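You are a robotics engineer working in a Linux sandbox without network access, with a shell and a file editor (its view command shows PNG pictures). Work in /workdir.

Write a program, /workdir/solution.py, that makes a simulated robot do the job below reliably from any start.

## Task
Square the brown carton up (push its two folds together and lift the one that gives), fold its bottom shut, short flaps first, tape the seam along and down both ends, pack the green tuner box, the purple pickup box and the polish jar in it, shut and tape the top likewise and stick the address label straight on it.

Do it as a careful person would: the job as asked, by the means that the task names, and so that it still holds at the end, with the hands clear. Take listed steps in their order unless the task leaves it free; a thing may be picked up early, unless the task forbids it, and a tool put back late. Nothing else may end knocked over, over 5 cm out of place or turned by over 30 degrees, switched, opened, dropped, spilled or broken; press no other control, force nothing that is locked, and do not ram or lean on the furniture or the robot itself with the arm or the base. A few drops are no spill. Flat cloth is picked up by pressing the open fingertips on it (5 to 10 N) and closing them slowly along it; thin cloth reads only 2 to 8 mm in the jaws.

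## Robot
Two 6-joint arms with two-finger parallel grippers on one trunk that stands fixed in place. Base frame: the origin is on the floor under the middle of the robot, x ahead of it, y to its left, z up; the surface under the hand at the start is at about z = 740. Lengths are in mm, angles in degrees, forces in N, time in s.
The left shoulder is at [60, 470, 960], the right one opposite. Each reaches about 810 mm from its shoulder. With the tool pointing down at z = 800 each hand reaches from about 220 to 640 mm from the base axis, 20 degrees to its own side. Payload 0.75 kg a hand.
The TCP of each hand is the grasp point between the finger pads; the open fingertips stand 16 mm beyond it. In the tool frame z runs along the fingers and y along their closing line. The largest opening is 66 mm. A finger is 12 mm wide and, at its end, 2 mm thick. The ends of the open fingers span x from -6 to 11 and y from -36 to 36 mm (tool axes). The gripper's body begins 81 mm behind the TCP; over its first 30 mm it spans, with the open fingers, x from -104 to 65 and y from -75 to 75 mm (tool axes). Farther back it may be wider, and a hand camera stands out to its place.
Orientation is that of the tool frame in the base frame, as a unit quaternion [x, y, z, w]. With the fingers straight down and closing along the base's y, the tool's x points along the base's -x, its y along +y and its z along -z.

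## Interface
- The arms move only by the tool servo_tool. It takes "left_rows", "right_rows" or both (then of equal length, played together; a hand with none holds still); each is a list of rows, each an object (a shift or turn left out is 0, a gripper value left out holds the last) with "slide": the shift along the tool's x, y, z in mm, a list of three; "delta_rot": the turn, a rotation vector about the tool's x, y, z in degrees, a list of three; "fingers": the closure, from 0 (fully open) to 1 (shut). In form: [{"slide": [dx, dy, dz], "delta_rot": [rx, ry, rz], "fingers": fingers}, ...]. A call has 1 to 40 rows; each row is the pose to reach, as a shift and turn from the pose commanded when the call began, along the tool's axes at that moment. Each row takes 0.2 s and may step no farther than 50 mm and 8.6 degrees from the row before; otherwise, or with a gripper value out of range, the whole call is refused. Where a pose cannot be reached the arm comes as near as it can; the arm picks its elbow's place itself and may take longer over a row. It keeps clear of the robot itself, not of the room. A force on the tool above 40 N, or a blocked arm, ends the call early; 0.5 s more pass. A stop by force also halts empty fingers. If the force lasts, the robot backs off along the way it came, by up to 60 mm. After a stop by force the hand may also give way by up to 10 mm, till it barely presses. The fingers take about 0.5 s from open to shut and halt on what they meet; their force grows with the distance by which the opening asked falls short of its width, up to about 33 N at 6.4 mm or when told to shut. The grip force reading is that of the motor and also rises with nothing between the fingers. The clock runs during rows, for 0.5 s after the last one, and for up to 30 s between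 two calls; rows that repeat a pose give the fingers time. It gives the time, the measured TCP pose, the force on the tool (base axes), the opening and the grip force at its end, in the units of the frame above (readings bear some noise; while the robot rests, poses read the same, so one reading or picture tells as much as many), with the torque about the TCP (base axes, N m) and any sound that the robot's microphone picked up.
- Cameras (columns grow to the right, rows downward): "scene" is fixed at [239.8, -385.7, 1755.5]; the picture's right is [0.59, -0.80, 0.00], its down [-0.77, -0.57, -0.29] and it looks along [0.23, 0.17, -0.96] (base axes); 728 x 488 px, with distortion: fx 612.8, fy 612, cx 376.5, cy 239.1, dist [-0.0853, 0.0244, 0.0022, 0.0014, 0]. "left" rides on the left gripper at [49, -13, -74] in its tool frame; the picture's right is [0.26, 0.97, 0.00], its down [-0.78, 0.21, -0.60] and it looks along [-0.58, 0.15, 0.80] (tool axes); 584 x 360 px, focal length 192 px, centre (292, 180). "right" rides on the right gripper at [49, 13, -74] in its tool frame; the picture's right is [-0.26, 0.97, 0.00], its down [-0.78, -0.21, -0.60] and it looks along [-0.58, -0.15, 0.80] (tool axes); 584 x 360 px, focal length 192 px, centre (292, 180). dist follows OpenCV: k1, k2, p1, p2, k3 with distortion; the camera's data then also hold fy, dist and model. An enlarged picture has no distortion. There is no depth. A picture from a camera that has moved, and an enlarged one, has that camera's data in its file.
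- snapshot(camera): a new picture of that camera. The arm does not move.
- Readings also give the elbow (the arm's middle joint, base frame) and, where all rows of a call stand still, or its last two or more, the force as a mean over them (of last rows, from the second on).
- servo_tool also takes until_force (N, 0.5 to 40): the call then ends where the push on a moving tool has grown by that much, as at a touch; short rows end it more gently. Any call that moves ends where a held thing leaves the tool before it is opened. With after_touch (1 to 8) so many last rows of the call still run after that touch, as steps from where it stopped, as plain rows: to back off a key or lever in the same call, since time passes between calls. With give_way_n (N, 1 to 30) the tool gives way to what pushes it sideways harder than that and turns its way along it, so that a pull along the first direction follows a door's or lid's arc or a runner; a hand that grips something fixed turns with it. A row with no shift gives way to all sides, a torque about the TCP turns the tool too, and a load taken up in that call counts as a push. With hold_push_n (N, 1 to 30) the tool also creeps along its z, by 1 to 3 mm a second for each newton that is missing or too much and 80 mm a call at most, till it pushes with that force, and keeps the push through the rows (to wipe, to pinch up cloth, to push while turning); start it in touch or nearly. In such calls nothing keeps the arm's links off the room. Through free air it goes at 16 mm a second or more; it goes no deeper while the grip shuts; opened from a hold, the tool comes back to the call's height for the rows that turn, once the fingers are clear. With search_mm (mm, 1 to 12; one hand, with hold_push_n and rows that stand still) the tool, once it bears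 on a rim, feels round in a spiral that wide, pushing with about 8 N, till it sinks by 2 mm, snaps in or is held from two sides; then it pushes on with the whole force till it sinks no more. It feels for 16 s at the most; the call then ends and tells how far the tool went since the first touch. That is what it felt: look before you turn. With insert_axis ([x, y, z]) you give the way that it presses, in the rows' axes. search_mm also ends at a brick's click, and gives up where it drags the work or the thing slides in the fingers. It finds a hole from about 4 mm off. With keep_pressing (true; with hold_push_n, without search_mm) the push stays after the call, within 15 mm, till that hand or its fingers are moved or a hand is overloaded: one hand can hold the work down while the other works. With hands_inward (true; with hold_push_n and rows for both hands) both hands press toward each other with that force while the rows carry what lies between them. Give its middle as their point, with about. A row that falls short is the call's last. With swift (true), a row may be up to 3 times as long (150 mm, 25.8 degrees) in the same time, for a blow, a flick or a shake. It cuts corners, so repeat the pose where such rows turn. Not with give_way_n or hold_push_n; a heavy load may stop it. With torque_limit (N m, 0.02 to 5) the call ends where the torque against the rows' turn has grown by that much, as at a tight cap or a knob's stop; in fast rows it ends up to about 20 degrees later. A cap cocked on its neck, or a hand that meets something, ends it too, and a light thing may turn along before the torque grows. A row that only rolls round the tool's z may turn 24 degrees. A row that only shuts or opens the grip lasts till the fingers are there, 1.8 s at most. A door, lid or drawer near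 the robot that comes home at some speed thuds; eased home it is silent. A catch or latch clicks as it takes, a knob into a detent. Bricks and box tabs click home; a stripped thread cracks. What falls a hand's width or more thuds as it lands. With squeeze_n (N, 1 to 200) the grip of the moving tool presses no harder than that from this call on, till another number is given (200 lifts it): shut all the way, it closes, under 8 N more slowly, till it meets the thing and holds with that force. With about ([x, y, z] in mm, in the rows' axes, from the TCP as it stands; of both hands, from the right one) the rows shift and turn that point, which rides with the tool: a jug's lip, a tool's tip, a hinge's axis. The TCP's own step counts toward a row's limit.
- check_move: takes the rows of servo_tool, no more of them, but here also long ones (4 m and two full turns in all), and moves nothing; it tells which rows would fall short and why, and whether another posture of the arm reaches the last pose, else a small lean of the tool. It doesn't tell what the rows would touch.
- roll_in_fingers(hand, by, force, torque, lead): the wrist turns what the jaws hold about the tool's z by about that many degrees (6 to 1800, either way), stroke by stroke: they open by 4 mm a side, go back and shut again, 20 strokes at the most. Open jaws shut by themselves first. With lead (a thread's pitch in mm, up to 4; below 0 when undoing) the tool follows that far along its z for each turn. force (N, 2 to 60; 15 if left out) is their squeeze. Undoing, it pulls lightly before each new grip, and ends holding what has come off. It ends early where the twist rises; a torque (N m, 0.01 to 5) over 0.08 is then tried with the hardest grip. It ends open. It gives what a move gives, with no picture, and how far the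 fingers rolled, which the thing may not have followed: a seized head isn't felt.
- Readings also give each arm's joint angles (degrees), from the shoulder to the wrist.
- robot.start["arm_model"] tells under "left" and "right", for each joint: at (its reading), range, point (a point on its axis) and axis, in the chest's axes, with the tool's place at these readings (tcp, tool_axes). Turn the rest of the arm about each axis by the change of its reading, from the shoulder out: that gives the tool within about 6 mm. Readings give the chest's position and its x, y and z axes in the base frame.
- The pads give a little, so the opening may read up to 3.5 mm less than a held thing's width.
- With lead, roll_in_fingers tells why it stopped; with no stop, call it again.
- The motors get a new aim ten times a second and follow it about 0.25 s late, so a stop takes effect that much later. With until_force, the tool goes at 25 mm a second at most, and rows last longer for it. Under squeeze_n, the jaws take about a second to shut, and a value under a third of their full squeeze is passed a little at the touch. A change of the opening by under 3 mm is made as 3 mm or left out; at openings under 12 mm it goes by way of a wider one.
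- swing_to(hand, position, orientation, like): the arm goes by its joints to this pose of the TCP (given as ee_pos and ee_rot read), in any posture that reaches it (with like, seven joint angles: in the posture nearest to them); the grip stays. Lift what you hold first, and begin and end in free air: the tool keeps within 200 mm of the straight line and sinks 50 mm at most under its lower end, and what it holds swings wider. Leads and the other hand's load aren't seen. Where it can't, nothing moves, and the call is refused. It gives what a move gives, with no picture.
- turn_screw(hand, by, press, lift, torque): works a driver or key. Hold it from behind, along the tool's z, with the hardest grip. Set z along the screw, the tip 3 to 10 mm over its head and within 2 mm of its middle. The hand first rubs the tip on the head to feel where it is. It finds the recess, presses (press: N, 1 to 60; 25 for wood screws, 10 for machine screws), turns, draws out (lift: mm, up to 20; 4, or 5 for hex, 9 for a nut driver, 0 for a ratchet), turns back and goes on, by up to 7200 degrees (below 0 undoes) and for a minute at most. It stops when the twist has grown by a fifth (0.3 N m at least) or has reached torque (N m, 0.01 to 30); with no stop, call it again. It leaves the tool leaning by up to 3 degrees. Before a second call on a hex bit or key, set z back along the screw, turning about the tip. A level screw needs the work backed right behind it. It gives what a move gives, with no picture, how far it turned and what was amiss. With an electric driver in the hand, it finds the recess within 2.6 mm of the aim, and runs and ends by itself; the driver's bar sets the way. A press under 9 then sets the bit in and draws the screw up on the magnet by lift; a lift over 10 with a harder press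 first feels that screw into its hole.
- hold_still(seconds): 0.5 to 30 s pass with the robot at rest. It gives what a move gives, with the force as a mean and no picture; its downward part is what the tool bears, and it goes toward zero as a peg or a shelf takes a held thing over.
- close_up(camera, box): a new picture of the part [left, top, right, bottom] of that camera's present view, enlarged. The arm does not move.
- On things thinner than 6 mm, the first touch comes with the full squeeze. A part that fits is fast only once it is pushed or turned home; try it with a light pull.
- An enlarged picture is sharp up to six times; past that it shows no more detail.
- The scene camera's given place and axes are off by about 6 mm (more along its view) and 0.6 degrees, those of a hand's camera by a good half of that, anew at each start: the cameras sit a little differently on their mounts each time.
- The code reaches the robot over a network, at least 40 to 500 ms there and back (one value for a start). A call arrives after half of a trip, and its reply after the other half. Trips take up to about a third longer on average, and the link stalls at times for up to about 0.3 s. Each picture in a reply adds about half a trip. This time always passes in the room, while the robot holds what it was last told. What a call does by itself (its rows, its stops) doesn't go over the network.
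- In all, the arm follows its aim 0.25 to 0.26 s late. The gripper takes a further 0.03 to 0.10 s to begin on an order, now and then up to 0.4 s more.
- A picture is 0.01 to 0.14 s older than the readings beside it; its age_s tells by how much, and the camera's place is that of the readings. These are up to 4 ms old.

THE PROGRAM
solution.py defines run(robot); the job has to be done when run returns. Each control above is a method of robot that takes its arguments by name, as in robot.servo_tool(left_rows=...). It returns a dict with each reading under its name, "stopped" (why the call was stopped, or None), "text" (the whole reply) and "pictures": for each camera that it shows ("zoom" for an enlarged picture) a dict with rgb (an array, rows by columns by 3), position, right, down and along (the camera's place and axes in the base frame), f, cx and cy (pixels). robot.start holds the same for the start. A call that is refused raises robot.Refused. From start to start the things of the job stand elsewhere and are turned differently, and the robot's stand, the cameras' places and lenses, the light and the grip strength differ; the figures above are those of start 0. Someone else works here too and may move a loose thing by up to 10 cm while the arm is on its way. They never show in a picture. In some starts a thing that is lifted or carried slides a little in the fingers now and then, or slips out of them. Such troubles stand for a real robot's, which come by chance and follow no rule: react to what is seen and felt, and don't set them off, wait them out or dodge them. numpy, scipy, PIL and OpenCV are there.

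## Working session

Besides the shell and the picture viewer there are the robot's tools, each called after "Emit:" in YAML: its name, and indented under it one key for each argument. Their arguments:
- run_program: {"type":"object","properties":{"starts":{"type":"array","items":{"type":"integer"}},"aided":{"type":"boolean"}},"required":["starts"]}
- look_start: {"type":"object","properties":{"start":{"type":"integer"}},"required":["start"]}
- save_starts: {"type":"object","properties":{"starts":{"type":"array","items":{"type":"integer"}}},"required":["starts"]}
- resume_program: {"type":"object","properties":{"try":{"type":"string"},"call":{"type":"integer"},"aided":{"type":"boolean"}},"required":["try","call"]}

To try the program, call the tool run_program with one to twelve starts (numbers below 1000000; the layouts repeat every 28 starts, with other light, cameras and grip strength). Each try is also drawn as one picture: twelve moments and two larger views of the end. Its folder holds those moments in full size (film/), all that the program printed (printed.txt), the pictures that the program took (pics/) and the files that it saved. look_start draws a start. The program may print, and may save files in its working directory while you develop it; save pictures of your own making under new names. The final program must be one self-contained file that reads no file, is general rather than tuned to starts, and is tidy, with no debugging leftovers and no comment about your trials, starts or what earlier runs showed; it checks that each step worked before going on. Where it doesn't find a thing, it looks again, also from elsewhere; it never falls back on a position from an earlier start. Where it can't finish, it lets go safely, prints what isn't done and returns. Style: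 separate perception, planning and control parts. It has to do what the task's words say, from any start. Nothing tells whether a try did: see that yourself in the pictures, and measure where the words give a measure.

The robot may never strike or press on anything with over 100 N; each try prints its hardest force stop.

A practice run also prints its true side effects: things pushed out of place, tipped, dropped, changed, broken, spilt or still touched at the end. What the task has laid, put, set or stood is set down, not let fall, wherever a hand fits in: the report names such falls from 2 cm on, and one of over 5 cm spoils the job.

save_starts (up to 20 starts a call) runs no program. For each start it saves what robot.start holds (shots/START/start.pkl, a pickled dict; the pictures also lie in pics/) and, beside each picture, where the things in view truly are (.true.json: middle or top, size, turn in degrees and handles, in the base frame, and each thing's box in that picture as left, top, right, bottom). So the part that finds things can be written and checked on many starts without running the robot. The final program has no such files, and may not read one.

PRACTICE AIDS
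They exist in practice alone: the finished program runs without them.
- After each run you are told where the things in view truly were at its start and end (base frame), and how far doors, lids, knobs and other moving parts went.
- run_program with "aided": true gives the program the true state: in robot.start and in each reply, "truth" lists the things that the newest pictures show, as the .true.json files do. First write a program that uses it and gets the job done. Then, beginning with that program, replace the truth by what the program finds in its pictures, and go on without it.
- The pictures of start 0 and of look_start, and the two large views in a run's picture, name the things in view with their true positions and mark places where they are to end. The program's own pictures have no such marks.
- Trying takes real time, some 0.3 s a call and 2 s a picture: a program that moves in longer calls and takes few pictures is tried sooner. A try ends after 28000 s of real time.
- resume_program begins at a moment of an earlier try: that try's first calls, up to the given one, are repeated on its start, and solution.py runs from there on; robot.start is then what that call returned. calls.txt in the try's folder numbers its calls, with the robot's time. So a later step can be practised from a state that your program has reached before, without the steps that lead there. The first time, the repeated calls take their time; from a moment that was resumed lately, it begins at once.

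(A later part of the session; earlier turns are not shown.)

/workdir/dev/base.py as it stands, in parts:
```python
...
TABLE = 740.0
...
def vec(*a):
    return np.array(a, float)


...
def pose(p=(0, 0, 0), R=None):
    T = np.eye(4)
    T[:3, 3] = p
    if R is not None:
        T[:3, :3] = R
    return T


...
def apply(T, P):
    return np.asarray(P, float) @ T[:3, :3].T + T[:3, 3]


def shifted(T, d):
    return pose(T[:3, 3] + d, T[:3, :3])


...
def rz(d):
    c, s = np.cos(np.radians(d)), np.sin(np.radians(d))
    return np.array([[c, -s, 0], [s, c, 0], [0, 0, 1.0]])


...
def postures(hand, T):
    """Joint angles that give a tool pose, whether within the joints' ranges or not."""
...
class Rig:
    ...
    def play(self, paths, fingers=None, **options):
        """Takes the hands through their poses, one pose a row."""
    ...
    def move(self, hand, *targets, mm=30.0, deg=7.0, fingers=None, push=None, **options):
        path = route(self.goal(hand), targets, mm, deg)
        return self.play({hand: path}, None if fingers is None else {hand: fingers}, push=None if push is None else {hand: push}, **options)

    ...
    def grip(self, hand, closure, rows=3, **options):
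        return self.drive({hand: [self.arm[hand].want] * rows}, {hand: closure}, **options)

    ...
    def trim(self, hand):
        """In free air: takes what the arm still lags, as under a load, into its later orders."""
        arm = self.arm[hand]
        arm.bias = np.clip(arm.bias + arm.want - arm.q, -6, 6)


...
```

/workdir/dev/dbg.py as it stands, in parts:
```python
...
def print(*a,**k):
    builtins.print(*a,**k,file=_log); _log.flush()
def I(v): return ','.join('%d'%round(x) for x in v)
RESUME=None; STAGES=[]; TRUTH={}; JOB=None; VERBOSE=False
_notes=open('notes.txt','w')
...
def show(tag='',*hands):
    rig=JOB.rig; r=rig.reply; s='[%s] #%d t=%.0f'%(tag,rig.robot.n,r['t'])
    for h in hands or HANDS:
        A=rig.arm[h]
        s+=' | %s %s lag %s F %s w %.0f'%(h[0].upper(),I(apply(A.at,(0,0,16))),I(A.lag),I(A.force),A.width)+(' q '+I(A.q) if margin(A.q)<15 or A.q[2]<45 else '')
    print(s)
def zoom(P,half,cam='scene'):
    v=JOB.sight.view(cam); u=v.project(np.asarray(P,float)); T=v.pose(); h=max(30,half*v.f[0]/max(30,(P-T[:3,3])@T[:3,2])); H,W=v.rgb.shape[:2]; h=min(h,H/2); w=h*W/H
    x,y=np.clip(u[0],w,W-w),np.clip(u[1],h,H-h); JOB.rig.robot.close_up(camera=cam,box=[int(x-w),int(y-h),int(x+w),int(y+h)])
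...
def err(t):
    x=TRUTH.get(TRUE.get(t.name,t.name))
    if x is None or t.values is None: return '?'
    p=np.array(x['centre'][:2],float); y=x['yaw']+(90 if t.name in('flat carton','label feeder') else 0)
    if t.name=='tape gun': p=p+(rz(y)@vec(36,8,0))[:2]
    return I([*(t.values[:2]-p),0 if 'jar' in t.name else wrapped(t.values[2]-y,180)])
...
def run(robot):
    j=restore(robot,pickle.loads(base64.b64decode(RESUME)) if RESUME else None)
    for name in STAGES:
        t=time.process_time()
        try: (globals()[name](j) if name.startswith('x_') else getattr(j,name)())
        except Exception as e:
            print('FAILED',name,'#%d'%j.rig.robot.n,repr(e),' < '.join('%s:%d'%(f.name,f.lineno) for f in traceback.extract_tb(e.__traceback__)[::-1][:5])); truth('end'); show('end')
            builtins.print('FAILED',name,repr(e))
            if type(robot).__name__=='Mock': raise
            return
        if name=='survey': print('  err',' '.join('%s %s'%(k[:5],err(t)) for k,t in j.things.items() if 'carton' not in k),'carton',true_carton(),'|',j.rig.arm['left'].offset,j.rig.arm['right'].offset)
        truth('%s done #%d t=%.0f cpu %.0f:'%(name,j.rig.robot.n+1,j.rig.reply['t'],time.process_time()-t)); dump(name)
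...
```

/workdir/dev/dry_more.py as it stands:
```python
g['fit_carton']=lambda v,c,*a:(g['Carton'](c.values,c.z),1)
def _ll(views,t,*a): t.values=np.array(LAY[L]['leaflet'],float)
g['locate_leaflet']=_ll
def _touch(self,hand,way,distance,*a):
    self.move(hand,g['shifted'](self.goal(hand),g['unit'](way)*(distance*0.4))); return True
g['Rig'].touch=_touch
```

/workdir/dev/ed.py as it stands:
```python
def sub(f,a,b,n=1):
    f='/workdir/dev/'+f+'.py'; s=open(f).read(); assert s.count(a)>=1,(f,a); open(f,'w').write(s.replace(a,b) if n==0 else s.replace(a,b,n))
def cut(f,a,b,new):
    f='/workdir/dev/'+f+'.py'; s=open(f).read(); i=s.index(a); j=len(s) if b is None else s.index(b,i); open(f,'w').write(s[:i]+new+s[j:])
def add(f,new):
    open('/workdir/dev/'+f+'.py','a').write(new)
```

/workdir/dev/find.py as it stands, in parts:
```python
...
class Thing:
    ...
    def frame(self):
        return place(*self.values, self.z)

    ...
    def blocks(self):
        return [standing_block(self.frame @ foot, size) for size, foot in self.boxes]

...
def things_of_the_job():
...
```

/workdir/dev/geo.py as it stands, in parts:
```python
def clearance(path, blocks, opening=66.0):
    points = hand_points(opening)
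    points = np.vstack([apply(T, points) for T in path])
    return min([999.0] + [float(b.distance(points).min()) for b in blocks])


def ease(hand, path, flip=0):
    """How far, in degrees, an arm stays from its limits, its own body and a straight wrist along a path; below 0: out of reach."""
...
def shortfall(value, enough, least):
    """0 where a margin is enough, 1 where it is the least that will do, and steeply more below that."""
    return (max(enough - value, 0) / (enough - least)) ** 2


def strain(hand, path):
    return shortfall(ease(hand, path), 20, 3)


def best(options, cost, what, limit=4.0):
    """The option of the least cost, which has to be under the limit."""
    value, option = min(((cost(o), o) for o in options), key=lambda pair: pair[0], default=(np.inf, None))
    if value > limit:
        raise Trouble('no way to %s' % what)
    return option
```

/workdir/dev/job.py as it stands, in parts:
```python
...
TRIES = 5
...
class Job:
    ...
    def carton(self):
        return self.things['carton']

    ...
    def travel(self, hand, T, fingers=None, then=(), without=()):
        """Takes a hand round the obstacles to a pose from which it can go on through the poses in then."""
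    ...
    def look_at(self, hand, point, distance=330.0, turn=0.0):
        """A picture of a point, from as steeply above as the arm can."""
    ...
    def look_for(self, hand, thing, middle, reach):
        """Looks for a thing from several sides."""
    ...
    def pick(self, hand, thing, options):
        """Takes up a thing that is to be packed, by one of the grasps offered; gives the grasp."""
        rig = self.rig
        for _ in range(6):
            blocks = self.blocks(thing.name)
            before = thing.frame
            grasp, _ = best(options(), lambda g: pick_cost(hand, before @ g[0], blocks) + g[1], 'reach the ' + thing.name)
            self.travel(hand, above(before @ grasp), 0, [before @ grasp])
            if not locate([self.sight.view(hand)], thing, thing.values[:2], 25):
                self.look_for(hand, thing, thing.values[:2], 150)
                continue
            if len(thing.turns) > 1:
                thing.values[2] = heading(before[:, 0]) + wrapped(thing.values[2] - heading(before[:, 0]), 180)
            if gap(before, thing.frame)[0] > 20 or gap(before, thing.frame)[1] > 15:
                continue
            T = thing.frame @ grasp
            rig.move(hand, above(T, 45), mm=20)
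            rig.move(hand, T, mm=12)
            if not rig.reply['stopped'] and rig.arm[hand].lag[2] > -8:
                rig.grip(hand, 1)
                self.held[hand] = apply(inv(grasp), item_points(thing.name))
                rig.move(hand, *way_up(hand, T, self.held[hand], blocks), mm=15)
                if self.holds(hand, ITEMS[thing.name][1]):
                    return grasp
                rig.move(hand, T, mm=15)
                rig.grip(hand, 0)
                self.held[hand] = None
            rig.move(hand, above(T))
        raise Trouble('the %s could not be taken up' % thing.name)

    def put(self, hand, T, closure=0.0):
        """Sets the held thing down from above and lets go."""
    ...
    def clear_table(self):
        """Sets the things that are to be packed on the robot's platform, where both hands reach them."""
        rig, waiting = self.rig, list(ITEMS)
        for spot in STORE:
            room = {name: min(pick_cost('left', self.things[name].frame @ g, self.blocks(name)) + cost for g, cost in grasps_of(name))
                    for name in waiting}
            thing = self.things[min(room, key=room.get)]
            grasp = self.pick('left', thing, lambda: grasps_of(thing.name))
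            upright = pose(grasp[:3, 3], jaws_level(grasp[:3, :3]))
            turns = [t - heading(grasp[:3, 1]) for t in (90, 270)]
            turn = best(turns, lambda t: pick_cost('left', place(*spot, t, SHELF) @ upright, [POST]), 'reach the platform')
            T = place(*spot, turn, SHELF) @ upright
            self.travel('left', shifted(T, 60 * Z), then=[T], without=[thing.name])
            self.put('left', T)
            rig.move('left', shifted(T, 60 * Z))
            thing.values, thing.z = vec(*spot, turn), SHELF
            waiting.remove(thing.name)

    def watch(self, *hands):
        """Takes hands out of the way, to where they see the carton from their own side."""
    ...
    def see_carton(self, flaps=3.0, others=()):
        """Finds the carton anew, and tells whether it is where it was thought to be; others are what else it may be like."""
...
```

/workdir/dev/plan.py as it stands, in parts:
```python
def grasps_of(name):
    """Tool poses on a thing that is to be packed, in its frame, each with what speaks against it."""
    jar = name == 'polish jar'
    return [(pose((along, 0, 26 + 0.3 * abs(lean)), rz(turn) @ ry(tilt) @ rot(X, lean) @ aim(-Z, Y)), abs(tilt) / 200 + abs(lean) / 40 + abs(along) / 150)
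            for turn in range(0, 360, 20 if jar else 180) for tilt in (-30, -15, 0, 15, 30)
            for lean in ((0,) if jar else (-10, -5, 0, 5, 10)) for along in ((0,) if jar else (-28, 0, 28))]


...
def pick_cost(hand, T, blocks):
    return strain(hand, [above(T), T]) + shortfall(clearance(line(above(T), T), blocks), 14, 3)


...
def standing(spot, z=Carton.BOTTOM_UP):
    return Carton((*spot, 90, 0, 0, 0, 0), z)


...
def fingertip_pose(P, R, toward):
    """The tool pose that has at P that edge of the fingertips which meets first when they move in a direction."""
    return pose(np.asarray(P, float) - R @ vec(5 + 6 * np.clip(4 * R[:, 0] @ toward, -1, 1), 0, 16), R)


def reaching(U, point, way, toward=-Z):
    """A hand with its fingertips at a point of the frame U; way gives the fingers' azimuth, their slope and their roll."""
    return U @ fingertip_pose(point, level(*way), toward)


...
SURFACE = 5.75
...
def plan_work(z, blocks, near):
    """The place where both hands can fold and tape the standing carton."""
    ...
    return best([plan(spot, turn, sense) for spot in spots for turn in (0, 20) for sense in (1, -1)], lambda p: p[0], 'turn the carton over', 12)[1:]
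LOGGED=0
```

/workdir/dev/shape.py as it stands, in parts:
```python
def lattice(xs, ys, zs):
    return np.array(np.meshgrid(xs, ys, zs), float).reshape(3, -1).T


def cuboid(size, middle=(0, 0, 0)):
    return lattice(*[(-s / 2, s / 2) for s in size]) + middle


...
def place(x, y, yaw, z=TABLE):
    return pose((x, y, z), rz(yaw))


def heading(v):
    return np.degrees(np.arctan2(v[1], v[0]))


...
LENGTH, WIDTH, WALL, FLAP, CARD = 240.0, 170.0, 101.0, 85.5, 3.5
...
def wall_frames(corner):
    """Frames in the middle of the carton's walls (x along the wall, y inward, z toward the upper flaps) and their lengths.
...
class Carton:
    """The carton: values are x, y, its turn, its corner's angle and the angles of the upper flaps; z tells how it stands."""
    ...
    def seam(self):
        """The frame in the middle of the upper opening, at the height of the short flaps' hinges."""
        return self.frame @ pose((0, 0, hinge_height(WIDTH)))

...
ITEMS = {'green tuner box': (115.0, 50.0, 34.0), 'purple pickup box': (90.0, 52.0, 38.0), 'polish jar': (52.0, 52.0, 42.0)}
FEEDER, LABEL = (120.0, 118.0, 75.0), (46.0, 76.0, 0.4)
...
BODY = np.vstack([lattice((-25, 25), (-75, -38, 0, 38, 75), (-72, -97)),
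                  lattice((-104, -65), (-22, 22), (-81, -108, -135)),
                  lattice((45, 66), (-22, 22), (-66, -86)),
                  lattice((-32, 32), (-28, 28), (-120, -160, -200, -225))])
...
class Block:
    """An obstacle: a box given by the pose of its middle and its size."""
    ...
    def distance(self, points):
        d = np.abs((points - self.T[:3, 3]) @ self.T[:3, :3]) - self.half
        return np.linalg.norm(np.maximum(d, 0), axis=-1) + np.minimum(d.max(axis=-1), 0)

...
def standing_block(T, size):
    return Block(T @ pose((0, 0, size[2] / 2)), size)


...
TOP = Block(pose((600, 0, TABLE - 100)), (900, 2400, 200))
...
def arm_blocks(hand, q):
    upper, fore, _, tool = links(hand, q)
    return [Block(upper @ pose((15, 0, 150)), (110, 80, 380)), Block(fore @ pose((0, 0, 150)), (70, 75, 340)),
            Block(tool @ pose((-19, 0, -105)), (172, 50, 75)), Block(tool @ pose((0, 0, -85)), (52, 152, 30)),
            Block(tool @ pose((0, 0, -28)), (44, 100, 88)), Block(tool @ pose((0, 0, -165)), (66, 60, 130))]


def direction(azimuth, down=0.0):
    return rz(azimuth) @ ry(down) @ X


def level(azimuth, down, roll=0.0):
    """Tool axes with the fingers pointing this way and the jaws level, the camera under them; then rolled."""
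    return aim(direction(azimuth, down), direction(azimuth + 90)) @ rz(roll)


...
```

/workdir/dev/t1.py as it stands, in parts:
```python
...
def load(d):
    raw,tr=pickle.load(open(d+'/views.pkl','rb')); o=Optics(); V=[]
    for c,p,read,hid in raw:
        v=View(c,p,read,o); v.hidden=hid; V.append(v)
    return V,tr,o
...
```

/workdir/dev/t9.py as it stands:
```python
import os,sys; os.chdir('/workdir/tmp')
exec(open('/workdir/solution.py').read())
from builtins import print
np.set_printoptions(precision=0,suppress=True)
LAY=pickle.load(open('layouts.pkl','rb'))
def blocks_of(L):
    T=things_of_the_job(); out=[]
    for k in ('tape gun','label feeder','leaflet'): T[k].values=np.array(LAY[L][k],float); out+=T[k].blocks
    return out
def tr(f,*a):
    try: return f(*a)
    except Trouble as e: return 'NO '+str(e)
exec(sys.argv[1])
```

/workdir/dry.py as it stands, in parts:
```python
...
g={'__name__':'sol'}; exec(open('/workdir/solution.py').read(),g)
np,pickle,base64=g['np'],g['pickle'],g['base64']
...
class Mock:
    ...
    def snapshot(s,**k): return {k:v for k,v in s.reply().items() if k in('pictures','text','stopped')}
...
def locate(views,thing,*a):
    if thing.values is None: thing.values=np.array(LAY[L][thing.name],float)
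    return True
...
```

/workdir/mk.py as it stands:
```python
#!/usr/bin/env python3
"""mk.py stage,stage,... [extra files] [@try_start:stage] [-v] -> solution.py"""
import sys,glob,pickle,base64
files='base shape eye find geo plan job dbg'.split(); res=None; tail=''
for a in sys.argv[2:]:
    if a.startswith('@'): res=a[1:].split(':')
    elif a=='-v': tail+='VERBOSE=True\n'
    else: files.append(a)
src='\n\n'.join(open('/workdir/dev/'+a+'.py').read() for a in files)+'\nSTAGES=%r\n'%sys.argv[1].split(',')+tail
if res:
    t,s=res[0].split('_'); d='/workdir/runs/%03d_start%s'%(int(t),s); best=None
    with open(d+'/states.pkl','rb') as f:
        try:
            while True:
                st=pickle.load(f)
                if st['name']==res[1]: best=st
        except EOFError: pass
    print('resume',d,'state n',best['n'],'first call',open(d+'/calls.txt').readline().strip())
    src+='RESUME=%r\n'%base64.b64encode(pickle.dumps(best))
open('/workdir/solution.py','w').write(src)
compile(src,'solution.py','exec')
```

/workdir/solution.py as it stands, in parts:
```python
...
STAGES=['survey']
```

```bash
cd /workdir; grep -i -A8 '"name": "address label"' shots/4/pics/000_scene.true.json | tr -d '\n ' | cut -c1-400; echo; python3 - <<'E'
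import json
for t in json.load(open('/workdir/shots/4/pics/000_scene.true.json')).get('things',[]) if isinstance(json.load(open('/workdir/shots/4/pics/000_scene.true.json')),dict) else json.load(open('/workdir/shots/4/pics/000_scene.true.json')):
    if 'label' in t['name'] or 'tape' in t['name']: print(t)
E
ls shots
python3 - <<'E'
exec(open('/workdir/dev/ed.py').read())
sub('plan','LOGGED=0','''

FLOOR = TABLE + 8.3
PACKING = {'polish jar': (-58, 0), 'green tuner box': (48, 0), 'purple pickup box': (48, ITEMS['green tuner box'][2])}


def wall_blocks(carton):
    """The open carton's walls, with their flaps upright."""
    return [Block(carton.frame @ F @ pose((0, 0, FLAP / 2)), (length, CARD, WALL + FLAP + 2)) for F, length in wall_frames(90)]


def packed_frame(carton, name, turn):
    x, height = PACKING[name]
    return place(*apply(carton.frame, (x, 0, 0))[:2], heading(carton.frame[:, 0]) + turn, FLOOR + height)


def packing_path(T):
    return [shifted(T, z * Z) for z in (225 - (T[2, 3] - FLOOR - 26), 110, 75, 40, 0)]


def packing_cost(hand, T, blocks):
    path = packing_path(T)
    return strain(hand, path) + shortfall(clearance(path[1:], blocks), 10, 2)


def packings(hand, carton, name, blocks):
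    """The grasps by which a thing can be set in the carton: each with its cost and the thing's turn there."""
    out, known = [], {}
    for grasp, cost in grasps_of(name):
        if abs(grasp[2, 1]) < 0.01:
            turns = [t - heading(grasp[:3, 1]) for t in (90, 270)]
            poses = [packed_frame(carton, name, t) @ grasp for t in turns]
            for T in poses:
                key = tuple(T.round(2).ravel() + 0.0)
                known[key] = known[key] if key in known else packing_cost(hand, T, blocks)
            out.append(min(((grasp, cost + known[tuple(T.round(2).ravel() + 0.0)], t) for T, t in zip(poses, turns)), key=lambda o: o[1]))
    return [option for option in out if option[1] < 6]


ON_FEEDER = pose((-60, 0, FEEDER[2]))
ON_CARTON = pose((14, -42, SURFACE), rz(180))
PINCH = vec(-14, 0, 0)
LAYING = 26


def label_pose(F, slope, roll, back=0.0, up=0.0):
    """The left hand's fingertips, one above the other, at the near edge of a label whose frame is F."""
    return F @ fingertip_pose(PINCH + (-back, 0, up), level(0, slope, roll), Z)


def peeling_path(F, slope, roll):
    return [label_pose(F, slope, roll, *step) for step in ((45, 70), (35, 6), (0, 0), (4, 10), (14, 26), (35, 70))]


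def laying_path(F, roll):
    drop = 37 * np.sin(np.radians(LAYING))
    return [label_pose(F, LAYING, roll, *step) for step in ((0, 90), (0, drop + 12), (-4, drop), (-1, drop / 2), (0, 3), (30, 9), (45, 60))]


def plan_label(feeder, carton, blocks):
    """The slope of the left hand at the feeder, and its roll."""
    def cost(option):
        path, laying = peeling_path(feeder.frame @ ON_FEEDER, *option), laying_path(carton.seam @ ON_CARTON, option[1])
        return (strain('left', path) + strain('left', laying) + option[0] / 40
                + shortfall(clearance(path, blocks + carton.blocks + [TOP], 30), 14, 4) + shortfall(clearance(laying, blocks + feeder.blocks, 0), 14, 4))

    return best([(slope, roll) for slope in (12, 18, 26, 34) for roll in (90, -90)], cost, 'take the label', 12)


def plan_dabbing(F, roll):
    """How the right hand stands to press the label on, clear of the left one."""
    left = arm_blocks('left', postures('left', laying_path(F, roll)[4])[0])[2:4]

    def cost(way):
        path = [reaching(F, (12, 0, z), way) for z in (70, 0)]
        return strain('right', path) + shortfall(clearance(path, left), 25, 8) + (70 - way[1]) / 50

    return best([(180, down, roll) for down in (45, 55, 65) for roll in (0, 180)], cost, 'press the label on', 12)
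LOGGED=0''')
sub('job',"""            grasp, _ = best(options(), lambda g: pick_cost(hand, before @ g[0], blocks) + g[1], 'reach the ' + thing.name)
""","""            option = best(options, lambda g: pick_cost(hand, before @ g[0], blocks) + g[1], 'reach the ' + thing.name, 8)
            grasp = option[0]
""")
sub('job',"""                    return grasp
                rig.move(hand, T, mm=15)""","""                    return option
                rig.move(hand, T, mm=15)""")
sub('job',"by one of the grasps offered; gives the grasp.","by one of the options, which begin with a grasp and its cost; gives that option.")
sub('job',"grasp = self.pick('left', thing, lambda: grasps_of(thing.name))","grasp, _ = self.pick('left', thing, grasps_of(thing.name))")
add('job','''
    def pack(self):
        """Takes the things from the platform and sets them in the carton."""
        rig, inside = self.rig, []
        for name in PACKING:
            thing = self.things[name]
            self.watch('left')
            grasp, cost, turn = self.pick('right', thing, packings('right', self.carton, name, wall_blocks(self.carton) + inside))
            print('plan pack',name[:5],I(grasp[:3,3]),I(100*grasp[:3,2]),'%.1f'%cost)
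            thing.values = None
            for _ in range(TRIES):
                path = packing_path(packed_frame(self.carton, name, turn) @ grasp)
                self.travel('right', path[0], then=path)
                if self.see_carton():
                    break
            F = packed_frame(self.carton, name, turn)
            path = packing_path(F @ grasp)
            rig.trim('right')
            rig.move('right', *path[:-1], mm=15)
            self.put('right', path[-1]); show('put','right')
            rig.move('right', path[0], mm=20)
            inside.append(standing_block(F, ITEMS[name])); rig.robot.snapshot(camera='right'); print('   in', I(F[:3,3]), TRUTH.get(name,{}).get('centre'))

    def take_label(self):
        """Pinches the label where it stands out from the feeder and peels it off; gives the hand's roll."""
        rig, feeder = self.rig, self.things['label feeder']
        for _ in range(TRIES):
            middle = apply(feeder.frame, ON_FEEDER[:3, 3])
            if not locate([self.look_at('left', middle, 240)], feeder, feeder.values[:2], 30):
                self.look_for('left', feeder, feeder.values[:2], 160)
            slope, roll = plan_label(feeder, self.carton, self.blocks('label feeder', 'carton'))
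            print('plan label',slope,roll,err(feeder))
            path = peeling_path(feeder.frame @ ON_FEEDER, slope, roll)
            self.travel('left', path[0], 0.55, path)
            rig.move('left', path[1], mm=15)
            rig.trim('left')
            rig.move('left', path[2], mm=6); zoom(middle,70); zoom(middle,70,'right')
            rig.grip('left', 1); show('pinched','left')
            rig.move('left', *path[3:5], mm=3, loose=True); show('peeled','left'); zoom(middle,70); zoom(middle,70,'right')
            rig.move('left', path[5], mm=10, loose=True); show('up','left'); print('   ',TRUTH.get('address label'))
            self.held['left'] = lattice((-34, 44), (0,), (16, 55))
            return roll

    def dab(self, F, way, points):
        """The right hand's fingertips press on a label at points that are each given by x and the jaws' opening."""
        steps = [(x, opening, z, force) for x, opening in points for z, force in ((9, 0), (9, 0), (4, 0), (0, 3), (-1, 8), (-1, 8), (-1, 8), (9, 0))]
        self.rig.play({'right': [reaching(F, (x, 0, z), way) for x, _, z, _ in steps]}, {'right': [1 - s[1] / 66 for s in steps]},
                      push={'right': [-s[3] * Z for s in steps]}, loose=True)

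    def label(self, U=None):
        """Lays the label on the carton's top, across the seam's direction, and presses it on."""
        rig = self.rig
        self.watch('right')
        roll = self.take_label()
        F = (self.carton.seam if U is None else U) @ ON_CARTON
        way, path = plan_dabbing(F, roll), laying_path(F, roll)
        self.travel('left', path[0], then=path)
        self.travel('right', shifted(reaching(F, (12, 0, 90), way), 70 * F[:3, 0]), 0)
        rig.move('left', path[1], mm=12)
        rig.trim('left'); rig.move('left', path[1]); zoom(F[:3,3],70); zoom(F[:3,3],70,'right'); print('   ',TRUTH.get('address label'))
        rig.move('left', *path[2:5], mm=2.5, loose=True); show('laid','left'); zoom(F[:3,3],70,'right')
        rig.move('right', reaching(F, (14, 0, 20), way), mm=15)
        self.dab(F, way, [(14, 58), (14, 30), (14, 0)])
        rig.move('right', reaching(F, (8, 0, 4), way), reaching(F, (8, 0, -1), way), mm=3, push=-8 * Z)
        rig.move('left', shifted(path[4], 5 * Z), fingers=0.82, loose=True)
        rig.move('left', path[5], mm=3, loose=True); show('left off'); zoom(F[:3,3],70)
        rig.move('left', path[6], mm=15, loose=True)
        self.held['left'], rig.arm['left'].bias[:] = None, 0
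        rig.move('right', reaching(F, (8, 0, 9), way), push=0 * Z)
        self.dab(F, way, [(0, 0), (0, 30), (0, 58), (-14, 58), (-14, 30), (-14, 0)])
        rig.move('right', reaching(F, (12, 0, 90), way), fingers=0, loose=True); zoom(F[:3,3],70); zoom(F[:3,3],70,'right'); print('   ',I(F[:3,3]),'%.0f'%heading(F[:,0]),TRUTH.get('address label'))
''')
sub('dbg',"    for name in STAGES:","    for name in BY_START.get(tuple(robot.start['left_ee_pos']),STAGES):")
sub('dbg',"RESUME=None;","BY_START={}; RESUME=None;")
add('dbg','''
def x_label(j):
    global LAYING
    LAYING=47; c=j.carton; p=apply(c.base,(0,-20,0)); j.label(place(p[0],p[1],141,TABLE+7.5-SURFACE))
''')
s=open('/workdir/mk.py').read()
s=s.replace("    elif a=='-v'","    elif '=' in a:\n        n,st=a.split('='); tail+='BY_START[%r]=%r\\n'%(tuple(pickle.load(open('/workdir/shots/%s/start.pkl'%n,'rb'))['left_ee_pos']),st.split(','))\n    elif a=='-v'")
open('/workdir/mk.py','w').write(s)
E
cat > all.sh <<'E'
#!/bin/bash
./mk.py survey,clear_table,square_up,stand_up,close_flaps,tape,wipe_tail,turn_over,move_to_work,pack,close_flaps,tape,wipe_tail,label "$@"
E
chmod +x all.sh; ./all.sh; (./dry.py 4 19 > tmp/d1.txt 2>&1 &) ; ./dry.py 18 12 | cut -c1-900; sleep 5; cut -c1-900 tmp/d1.txt
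```

```text
{"time_s":0.0,"things":[{"name":"browncarton","centre":[445.0,-115.0,742.0],"size":[240.0,101.0,4.0],"yaw":-90.0,"tilt":0,"foot_top_z":[740.0,743.0]},{"name":"greentunerbox","centre":[444.0,108.0,757.0],"size":[115.0,50.0,34.0],"yaw":102.0,"tilt":0,"foot_top_z":[740.0,774.0],"box":[277,234,325,266]},{"name":"browncartoninside","top":[400.0,-115.0,828.0],"size":[228.0,158.0],"yaw":-90.0},{"name":"p

{'name': 'address label', 'centre': [516.0, 125.0, 815.0], 'size': [76.0, 46.0, 0.0], 'yaw': -90.0, 'tilt': 0, 'foot_top_z': [815.0, 816.0], 'box': [308, 211, 340, 224]}
{'name': 'label feeder', 'centre': [576.0, 125.0, 777.0], 'size': [120.0, 118.0, 75.0], 'yaw': -90.0, 'tilt': 0, 'foot_top_z': [740.0, 815.0], 'box': [315, 204, 380, 254]}
0
1
10
11
12
13
14
15
16
17
18
19
2
20
21
22
23
24
25
26
27
3
4
5
6
7
8
9
dry ok 18 t=904 cpu 31 plan flat [ 415. -160.] 0 plan (-90, 0) 0 0.4 plan (350, -230, 20) (-1, 50, 28, 0) plan work (440, -160, 44) 0.5 plan (88, 45, 180) (-87, 30, -10, 55, 0) (-60, 60, 180) plan 60 (55, -68, 5.75) [130, 40, 0] plan (420, -130, 20) {'left': (20, 35, 180), 'right': (50, 20, 0)} plan work (440, -160, 51) 2.1 plan pack polis 0,0,26 9,49,-87 0.1 plan pack green 0,0,26 -26,0,-97 0.1 plan pack purpl 0,0,26 -50,0,-87 0.1 plan work (440, -160, 51) 2.0 plan (88, 45, 180) (-87, 30, -10, 55, 0) (-60, 60, 180) plan 60 (80, -68, 5.75) [130, 40, 0] plan label 26 90 ?
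dry ok 12 t=885 cpu 36 plan flat [ 455. -240.] 20 plan (-90, 180) 0 0.9 plan (360, -230, 40) (1, 50, 28, 0) plan (88, 45, 180) (-87, 30, -10, 55, 0) (-60, 60, 180) plan 60 (55, -68, 5.75) [130, 40, 0] plan (420, -190, 25) {'left': (20, 35, 180), 'right': (50, 20, 0)} plan work (440, -160, 51) 2.1 plan pack polis 0,0,26 9,49,-87 0.1 plan pack green 0,0,26 -26,0,-97 0.1 plan pack purpl 0,0,26 -50,0,-87 0.1 plan work (440, -160, 51) 2.0 plan (88, 45, 180) (-87, 30, -10, 55, 0) (-60, 60, 180) plan 60 (30, -68, 5.75) [130, 40, 0] plan label 34 90 ?
dry ok 4 t=892 cpu 33 plan 60 (30, -68, 5.75) [130, 40, 0] plan label 12 90 ?
dry ok 19 t=884 cpu 32 plan flat [ 455. -240.] 20 plan (-90, 180) 0 0.9 plan (360, -230, 40) (1, 50, 28, 0) plan (88, 45, 180) (-87, 30, -10, 55, 0) (-60, 60, 180) plan 60 (55, -68, 5.75) [130, 40, 0] plan (420, -190, 25) {'left': (20, 35, 180), 'right': (50, 20, 0)} plan work (440, -160, 51) 2.1 plan pack polis 0,0,26 9,49,-87 0.1 plan pack green 0,0,26 -26,0,-97 0.1 plan pack purpl 0,0,26 -50,0,-87 0.1 plan work (420, -180, 37) 2.5 plan (88, 45, 180) (-87, 30, 0, 55, 0) (-60, 60, 180) plan 60 (80, -68, 5.75) [130, 40, 0] plan label 34 90 ?
```

```bash
cd /workdir; python3 - <<'E'
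exec(open('/workdir/dev/ed.py').read())
sub('plan',"def plan_label(feeder, carton, blocks):","def plan_label(feeder, F, carton, blocks):")
sub('plan',"laying_path(carton.seam @ ON_CARTON, option[1])","laying_path(F, option[1])")
sub('job',"def take_label(self):","def take_label(self, F):")
sub('job',"plan_label(feeder, self.carton,","plan_label(feeder, F, self.carton,")
sub('job',"""        roll = self.take_label()
        F = (self.carton.seam if U is None else U) @ ON_CARTON
""","""        F = (self.carton.seam if U is None else U) @ ON_CARTON
        roll = self.take_label(F)
""")
E
./mk.py survey,clear_table,x_label; ./dry.py 4 9 8| cut -c1-300; ./all.sh 4=survey,clear_table,x_label 8=survey,clear_table,x_label
```

```text
dry ok 4 t=228 cpu 3 plan label 12 -90 ?
FAILED x_label Trouble('the right hand cannot reach')
9 ["FAILED x_label #58 Trouble('the right hand cannot reach') travel:1511 < label:2031 < x_label:2170 < run:2129\n"] plan label 12 90 ?
FAILED x_label Trouble('no way to take the label')
8 ["FAILED x_label #49 Trouble('no way to take the label') best:1020 < plan_label:1462 < take_label:2004 < label:2028 < x_label:2170\n"]
```

```bash
cd /workdir; cat > tmp/a.py <<'E'
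for L in range(28):
    T=things_of_the_job(); f=T['label feeder']; f.values=np.array(LAY[L]['label feeder'],float); B=blocks_of(L); B=B[:3]+B[5:]
    c=standing(plan_work(Carton.TOP_UP,blocks_of(L),(420,-150)),Carton.TOP_UP); c.values[4:]=90; F=c.seam@ON_CARTON
    o=[]
    for roll in (90,-90):
        p=[peeling_path(f.frame@ON_FEEDER,s,roll) for s in (12,18,26,34)]; l=laying_path(F,roll)
        o+=[I([ease('left',x) for x in p]),I([clearance(x,B+c.blocks+[TOP],30) for x in p]),I([ease('left',l),clearance(l,B+f.blocks,0)]),'|']
    print(L,I(f.values),I(c.values[:3]),*o,tr(plan_dabbing,F,90),tr(plan_dabbing,F,-90))
E
python3 dev/t9.py "$(cat tmp/a.py)" | grep -v plan
```

```text
0 623,56,-27 440,-160,51 17,19,20,10 20,31,46,55 18,140 | 15,17,20,10 20,31,46,61 -99,111 | (180, 65, 0) (180, 65, 0)
1 625,30,19 440,-160,51 -99,-99,-99,-99 -33,-44,-43,-30 18,134 | -99,-99,-99,-99 -30,-38,-36,-25 -99,111 | (180, 65, 0) (180, 65, 0)
2 576,75,0 440,-160,51 17,20,23,26 -14,-14,-9,5 18,101 | 18,21,25,16 20,28,28,29 -99,78 | (180, 65, 0) (180, 65, 0)
3 583,48,5 440,-160,51 11,13,16,18 -33,-22,-9,5 18,98 | 12,15,18,10 -8,-7,-7,2 -99,83 | (180, 65, 0) (180, 65, 0)
4 576,125,0 440,-160,51 22,25,29,31 20,30,30,31 18,132 | 23,26,30,22 20,31,46,61 -99,93 | (180, 65, 0) (180, 65, 0)
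5 661,224,-21 440,-160,51 -99,-99,-99,1 20,31,46,61 18,265 | -99,-99,-99,-99 20,31,46,61 -99,220 | (180, 65, 0) (180, 65, 0)
6 602,68,5 440,-160,51 12,15,17,19 -27,-16,-6,5 18,120 | 13,16,19,10 5,5,3,14 -99,100 | (180, 65, 0) (180, 65, 0)
7 670,118,-24 440,-160,51 9,11,16,7 20,31,46,61 18,205 | 8,9,13,6 20,31,46,61 -99,171 | (180, 65, 0) (180, 65, 0)
8 668,103,-2 440,-160,51 15,17,20,21 19,20,30,47 18,190 | 16,18,21,7 20,31,46,61 -99,159 | (180, 65, 0) (180, 65, 0)
9 576,75,0 440,-160,51 17,20,23,26 -14,-14,-9,5 18,101 | 18,21,25,16 20,28,28,29 -99,78 | (180, 65, 0) (180, 65, 0)
10 567,199,-6 440,-160,51 28,29,31,31 20,31,46,61 18,183 | 27,27,29,30 20,31,46,61 -99,140 | (180, 65, 0) (180, 65, 0)
11 576,225,0 440,-160,51 28,31,33,33 20,31,46,61 18,206 | 29,30,31,33 20,31,46,61 -99,162 | (180, 65, 0) (180, 65, 0)
12 510,95,33 440,-160,51 -99,-99,3,7 -33,-22,-9,5 18,70 | -99,2,6,10 -20,-20,-15,-4 -99,56 | (180, 65, 0) (180, 65, 0)
13 592,186,-26 440,-160,51 -99,1,2,3 20,31,46,61 18,199 | -99,-99,-99,-99 20,31,46,61 -99,155 | (180, 65, 0) (180, 65, 0)
14 611,190,3 440,-160,51 24,27,30,33 20,31,46,61 18,199 | 24,28,31,24 20,31,46,61 -99,154 | (180, 65, 0) (180, 65, 0)
15 586,45,15 440,-160,51 -99,3,6,8 -33,-22,-15,-13 18,105 | 3,6,9,5 -30,-21,-9,-5 -99,83 | (180, 65, 0) (180, 65, 0)
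16 616,122,9 440,-160,51 15,17,21,23 -6,-5,9,21 18,154 | 16,19,22,13 20,31,46,50 -99,121 | (180, 65, 0) (180, 65, 0)
17 637,63,-1 440,-160,51 12,15,17,19 -19,-8,-3,11 18,148 | 13,16,19,6 20,29,30,36 -99,128 | (180, 65, 0) (180, 65, 0)
18 451,5,-11 400,-200,37 -11,6,18,17 20,31,46,58 6,19 | -11,8,20,19 20,31,46,60 -72,10 | (180, 65, 0) (180, 65, 0)
19 467,68,17 420,-180,37 -7,9,18,21 3,3,2,5 0,36 | -8,7,19,21 20,31,43,42 -53,27 | (180, 65, 0) (180, 65, 0)
20 593,6,7 440,-160,51 -99,3,5,7 -33,-24,-22,-23 18,97 | 2,5,8,1 -32,-21,-16,-16 -99,88 | (180, 65, 0) (180, 65, 0)
21 641,128,15 440,-160,51 9,12,15,17 -14,0,15,31 18,179 | 11,13,16,9 20,31,46,60 -99,148 | (180, 65, 0) (180, 65, 0)
22 710,36,-15 440,-160,51 9,11,13,13 20,28,37,50 18,209 | 10,12,14,-99 20,31,46,61 -99,190 | (180, 65, 0) (180, 65, 0)
23 569,108,4 440,-160,51 19,22,26,28 2,2,3,9 18,113 | 20,23,27,19 20,31,46,50 -99,80 | (180, 65, 0) (180, 65, 0)
24 604,182,-6 440,-160,51 26,30,34,28 20,31,46,61 18,191 | 27,30,34,28 20,31,46,61 -99,149 | (180, 65, 0) (180, 65, 0)
25 595,135,0 440,-160,51 22,25,28,31 20,31,40,41 18,150 | 23,26,29,21 20,31,46,61 -99,111 | (180, 65, 0) (180, 65, 0)
26 637,11,3 440,-160,51 1,3,5,6 -29,-22,-9,-7 18,134 | 3,5,8,-99 -20,-15,-6,-1 -99,127 | (180, 65, 0) (180, 65, 0)
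27 531,192,-13 440,-160,51 3,20,22,25 20,31,46,61 18,163 | 3,18,20,23 20,31,46,61 -99,121 | (180, 65, 0) (180, 65, 0)
```

```bash
cd /workdir; python3 - <<'E'
exec(open('/workdir/dev/ed.py').read())
cut('plan',"ON_FEEDER = ","LOGGED=0",'''ON_FEEDER = pose((-60, 0, FEEDER[2]))


def label_pose(F, pinch, slope, back=0.0, up=0.0):
    """The left hand's fingertips, one above the other, on a label; pinch gives their place along its edge, their azimuth and roll."""
    along, azimuth, roll = pinch
    return F @ fingertip_pose(vec(-14, along, up) - back * direction(azimuth), level(azimuth, slope, roll), Z)


def peeling_path(F, pinch, slope):
    return [label_pose(F, pinch, slope, *step) for step in ((40, 70), (35, 6), (0, 0), (4, 10), (14, 26), (35, 70))]


def laying_path(F, pinch, slope):
    """The label's far edge touches down first; then the fingertips come down round it, and slide out."""
    far = ((cuboid(LABEL) - (-14, pinch[0], 0)) @ direction(pinch[1])).max()
    drop, short = far * np.sin(np.radians(slope)), far * (1 - np.cos(np.radians(slope)))
    return [label_pose(F, pinch, slope, *step)
            for step in ((0, 90), (-short, drop + 12), (-short, drop), (-short / 4, drop / 2), (0, 4), (30, 9), (45, 60))]


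def label_place(carton, shift):
    return carton.seam @ pose((shift, -42, SURFACE), rz(180))


def plan_label(feeder, carton, blocks):
    """The pinch on the label, the hand's slope at the feeder and at the carton, and the label's shift from the carton's middle."""
    body = Block(carton.seam @ pose((0, 0, SURFACE - 54)), (247, 177, 108))

    def taking(pinch, slope):
        path = peeling_path(feeder.frame @ ON_FEEDER, pinch, slope)
        return strain('left', path) + slope / 60 + shortfall(clearance(path, blocks + [body, TOP], 30), 14, 4), slope

    def laying(pinch, slope, shift):
        path = laying_path(label_place(carton, shift), pinch, slope)
        return (strain('left', path) + shortfall(clearance(path, blocks + feeder.blocks, 0), 14, 4) + slope / 60 + shift / 60
                + shortfall(body.distance(apply(path[4], BODY)).min(), 8, 2)), slope, shift

    def plan(pinch):
        take = min(taking(pinch, slope) for slope in (12, 18, 26, 34))
        lay = min(laying(pinch, slope, shift) for slope in SLOPES_L for shift in (0, 14))
        return take[0] + lay[0] + abs(pinch[1]) / 80, pinch, take[1], *lay[1:]

    pinches = [(along, azimuth, roll) for along, azimuth in PINCHES for roll in (90, -90)]
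    return best([plan(pinch) for pinch in pinches], lambda p: p[0], 'take the label', 12)[1:]


SLOPES_L = (18, 26, 34, 44)
PINCHES = ((0, 20), (0, 0), (0, -20), (10, -35), (20, -50), (20, -65))


def plan_dabbing(F, laid):
    """How the right hand stands to press the label on, clear of the left one."""
    left = arm_blocks('left', postures('left', laid)[0])[2:4]

    def cost(way):
        path = [reaching(F, (12, 0, z), way) for z in (110, 0)]
        return strain('right', path) + shortfall(clearance(path, left), 25, 8) + (70 - way[1]) / 50

    return best([(180, down, roll) for down in (45, 55, 65) for roll in (0, 180)], cost, 'press the label on', 12)
''')
cut('job',"    def take_label(","            self.travel('left', path[0], 0.55, path)",'''    def take_label(self):
        """Pinches the label where it stands out from the feeder and peels it off; gives the pinch and how to lay the label."""
        rig, feeder = self.rig, self.things['label feeder']
        for _ in range(TRIES):
            middle = apply(feeder.frame, ON_FEEDER[:3, 3])
            if not locate([self.look_at('left', middle, 240)], feeder, feeder.values[:2], 30):
                self.look_for('left', feeder, feeder.values[:2], 160)
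            pinch, slope, *laying = plan_label(feeder, self.carton, self.blocks('label feeder', 'carton'))
            print('plan label',pinch,slope,laying,err(feeder))
            path = peeling_path(feeder.frame @ ON_FEEDER, pinch, slope)
''')
sub('job',"            return roll\n","            return pinch, *laying\n")
sub('job',"lattice((-34, 44), (0,), (16, 55))","lattice((-55, 65), (0,), (16, 75))")
cut('job',"    def label(self, U=None):","        rig.move('left', path[1], mm=12)",'''    def label(self):
        """Lays the label on the carton's top, across the seam's direction, and presses it on."""
        rig = self.rig
        self.watch('right')
        pinch, slope, shift = self.take_label()
        F = label_place(self.carton, shift)
        path = laying_path(F, pinch, slope)
        way = plan_dabbing(F, path[4])
        self.travel('left', path[0], then=path)
        self.travel('right', reaching(F, (50, 0, 110), way), 0)
''')
cut('dbg',"def x_label(j):",None,'''def x_label(j):
    global SLOPES_L,label_place,plan_label
    SLOPES_L=(47,); c=j.carton; p=apply(c.base,(0,-20,0)); fake=standing((p[0],p[1],51),TABLE+7.5-SURFACE-47); _p=plan_label; _l=label_place
    label_place=lambda c,s:_l(fake,s); plan_label=lambda f,c,b:_p(f,fake,b); j.label()
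def x_label2(j):
    global PINCHES
    PINCHES=((10,-35),); x_label(j)
''')
E
./all.sh; cat > tmp/a.py <<'E'
for L in range(28):
    T=things_of_the_job(); f=T['label feeder']; f.values=np.array(LAY[L]['label feeder'],float); B=blocks_of(L); B=B[:3]+B[5:]
    c=standing(plan_work(Carton.TOP_UP,blocks_of(L),(420,-150)) if L in(18,19,12) else (440,-160,51),Carton.TOP_UP); c.values[4:]=90
    r=tr(plan_label,f,c,B); F=label_place(c,0)
    print(L,r,'' if isinstance(r,str) else tr(plan_dabbing,F,laying_path(F,r[0],r[2])[4]),end='\n' if L%2 else ' | ')
E
python3 dev/t9.py "$(cat tmp/a.py)" | grep -v plan; ./mk.py survey,clear_table,x_label; ./dry.py 4 | cut -c1-300;  ./mk.py survey,clear_table,x_label2; ./dry.py 8 | cut -c1-300
```

```text
0 ((0, 0, 90), 12, 26, 14) (180, 65, 0) | 1 ((20, -50, -90), 12, 18, 0) (180, 65, 0)
2 ((0, 0, -90), 12, 44, 0) (180, 65, 180) | 3 ((10, -35, -90), 12, 26, 0) (180, 65, 0)
4 ((0, 0, 90), 12, 26, 14) (180, 65, 0) | 5 ((10, -35, -90), 12, 26, 0) (180, 65, 0)
6 ((10, -35, -90), 12, 26, 0) (180, 65, 0) | 7 ((10, -35, -90), 12, 26, 0) (180, 65, 0)
8 ((0, 0, 90), 12, 26, 14) (180, 65, 0) | 9 ((0, 0, -90), 12, 44, 0) (180, 65, 180)
10 ((0, 0, 90), 12, 26, 14) (180, 65, 0) | 11 ((0, 0, 90), 12, 26, 14) (180, 65, 0)
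12 ((10, -35, -90), 18, 34, 0) (180, 65, 180) | 13 ((10, -35, -90), 12, 26, 0) (180, 65, 0)
14 ((0, 0, 90), 12, 26, 14) (180, 65, 0) | 15 ((10, -35, -90), 12, 26, 0) (180, 65, 0)
16 ((0, 0, -90), 12, 44, 0) (180, 65, 180) | 17 ((0, 0, -90), 12, 44, 0) (180, 65, 180)
19 ((0, 0, -90), 26, 44, 0) (180, 65, 180)
20 ((10, -35, -90), 12, 26, 0) (180, 65, 0) | 21 ((10, -35, -90), 12, 26, 0) (180, 65, 0)
22 ((0, 0, 90), 18, 26, 14) (180, 65, 0) | 23 ((0, 0, -90), 12, 44, 0) (180, 65, 180)
24 ((0, 0, 90), 12, 26, 14) (180, 65, 0) | 25 ((0, 0, 90), 12, 26, 14) (180, 65, 0)
26 ((10, -35, -90), 12, 26, 0) (180, 65, 0) | 27 ((0, 0, 90), 18, 26, 14) (180, 65, 0)
dry ok 4 t=229 cpu 3 plan label (0, 0, -90) 12 [47, 0] ?
FAILED x_label2 Trouble('no way to take the label')
8 ["FAILED x_label2 #49 Trouble('no way to take the label') best:1020 < plan_label:1479 < <lambda>:2193 < take_label:2025 < label:2048\n"]
```

```bash
cd /workdir; ./dry.py 2 6 9 10 23 | cut -c1-150;  ./mk.py survey,clear_table,x_label; ./dry.py 2 6 9 10 23 | cut -c1-150
```

```text
dry ok 2 t=229 cpu 3 plan label (10, -35, 90) 26 [47, 14] ?
dry ok 6 t=221 cpu 3 plan label (10, -35, 90) 12 [47, 14] ?
dry ok 9 t=221 cpu 3 plan label (10, -35, 90) 26 [47, 14] ?
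dry ok 10 t=246 cpu 3 plan label (10, -35, 90) 12 [47, 14] ?
dry ok 23 t=212 cpu 3 plan label (10, -35, 90) 12 [47, 14] ?
dry ok 2 t=226 cpu 3 plan label (0, -20, 90) 12 [47, 14] ?
dry ok 6 t=217 cpu 3 plan label (0, -20, 90) 12 [47, 14] ?
dry ok 9 t=219 cpu 3 plan label (0, -20, 90) 12 [47, 14] ?
dry ok 10 t=243 cpu 3 plan label (0, 0, -90) 12 [47, 14] ?
dry ok 23 t=207 cpu 3 plan label (0, -20, 90) 12 [47, 14] ?
```

```bash
cd /workdir; ./all.sh 4=survey,clear_table,x_label 6=survey,clear_table,x_label2
```

```text
(no output)
```

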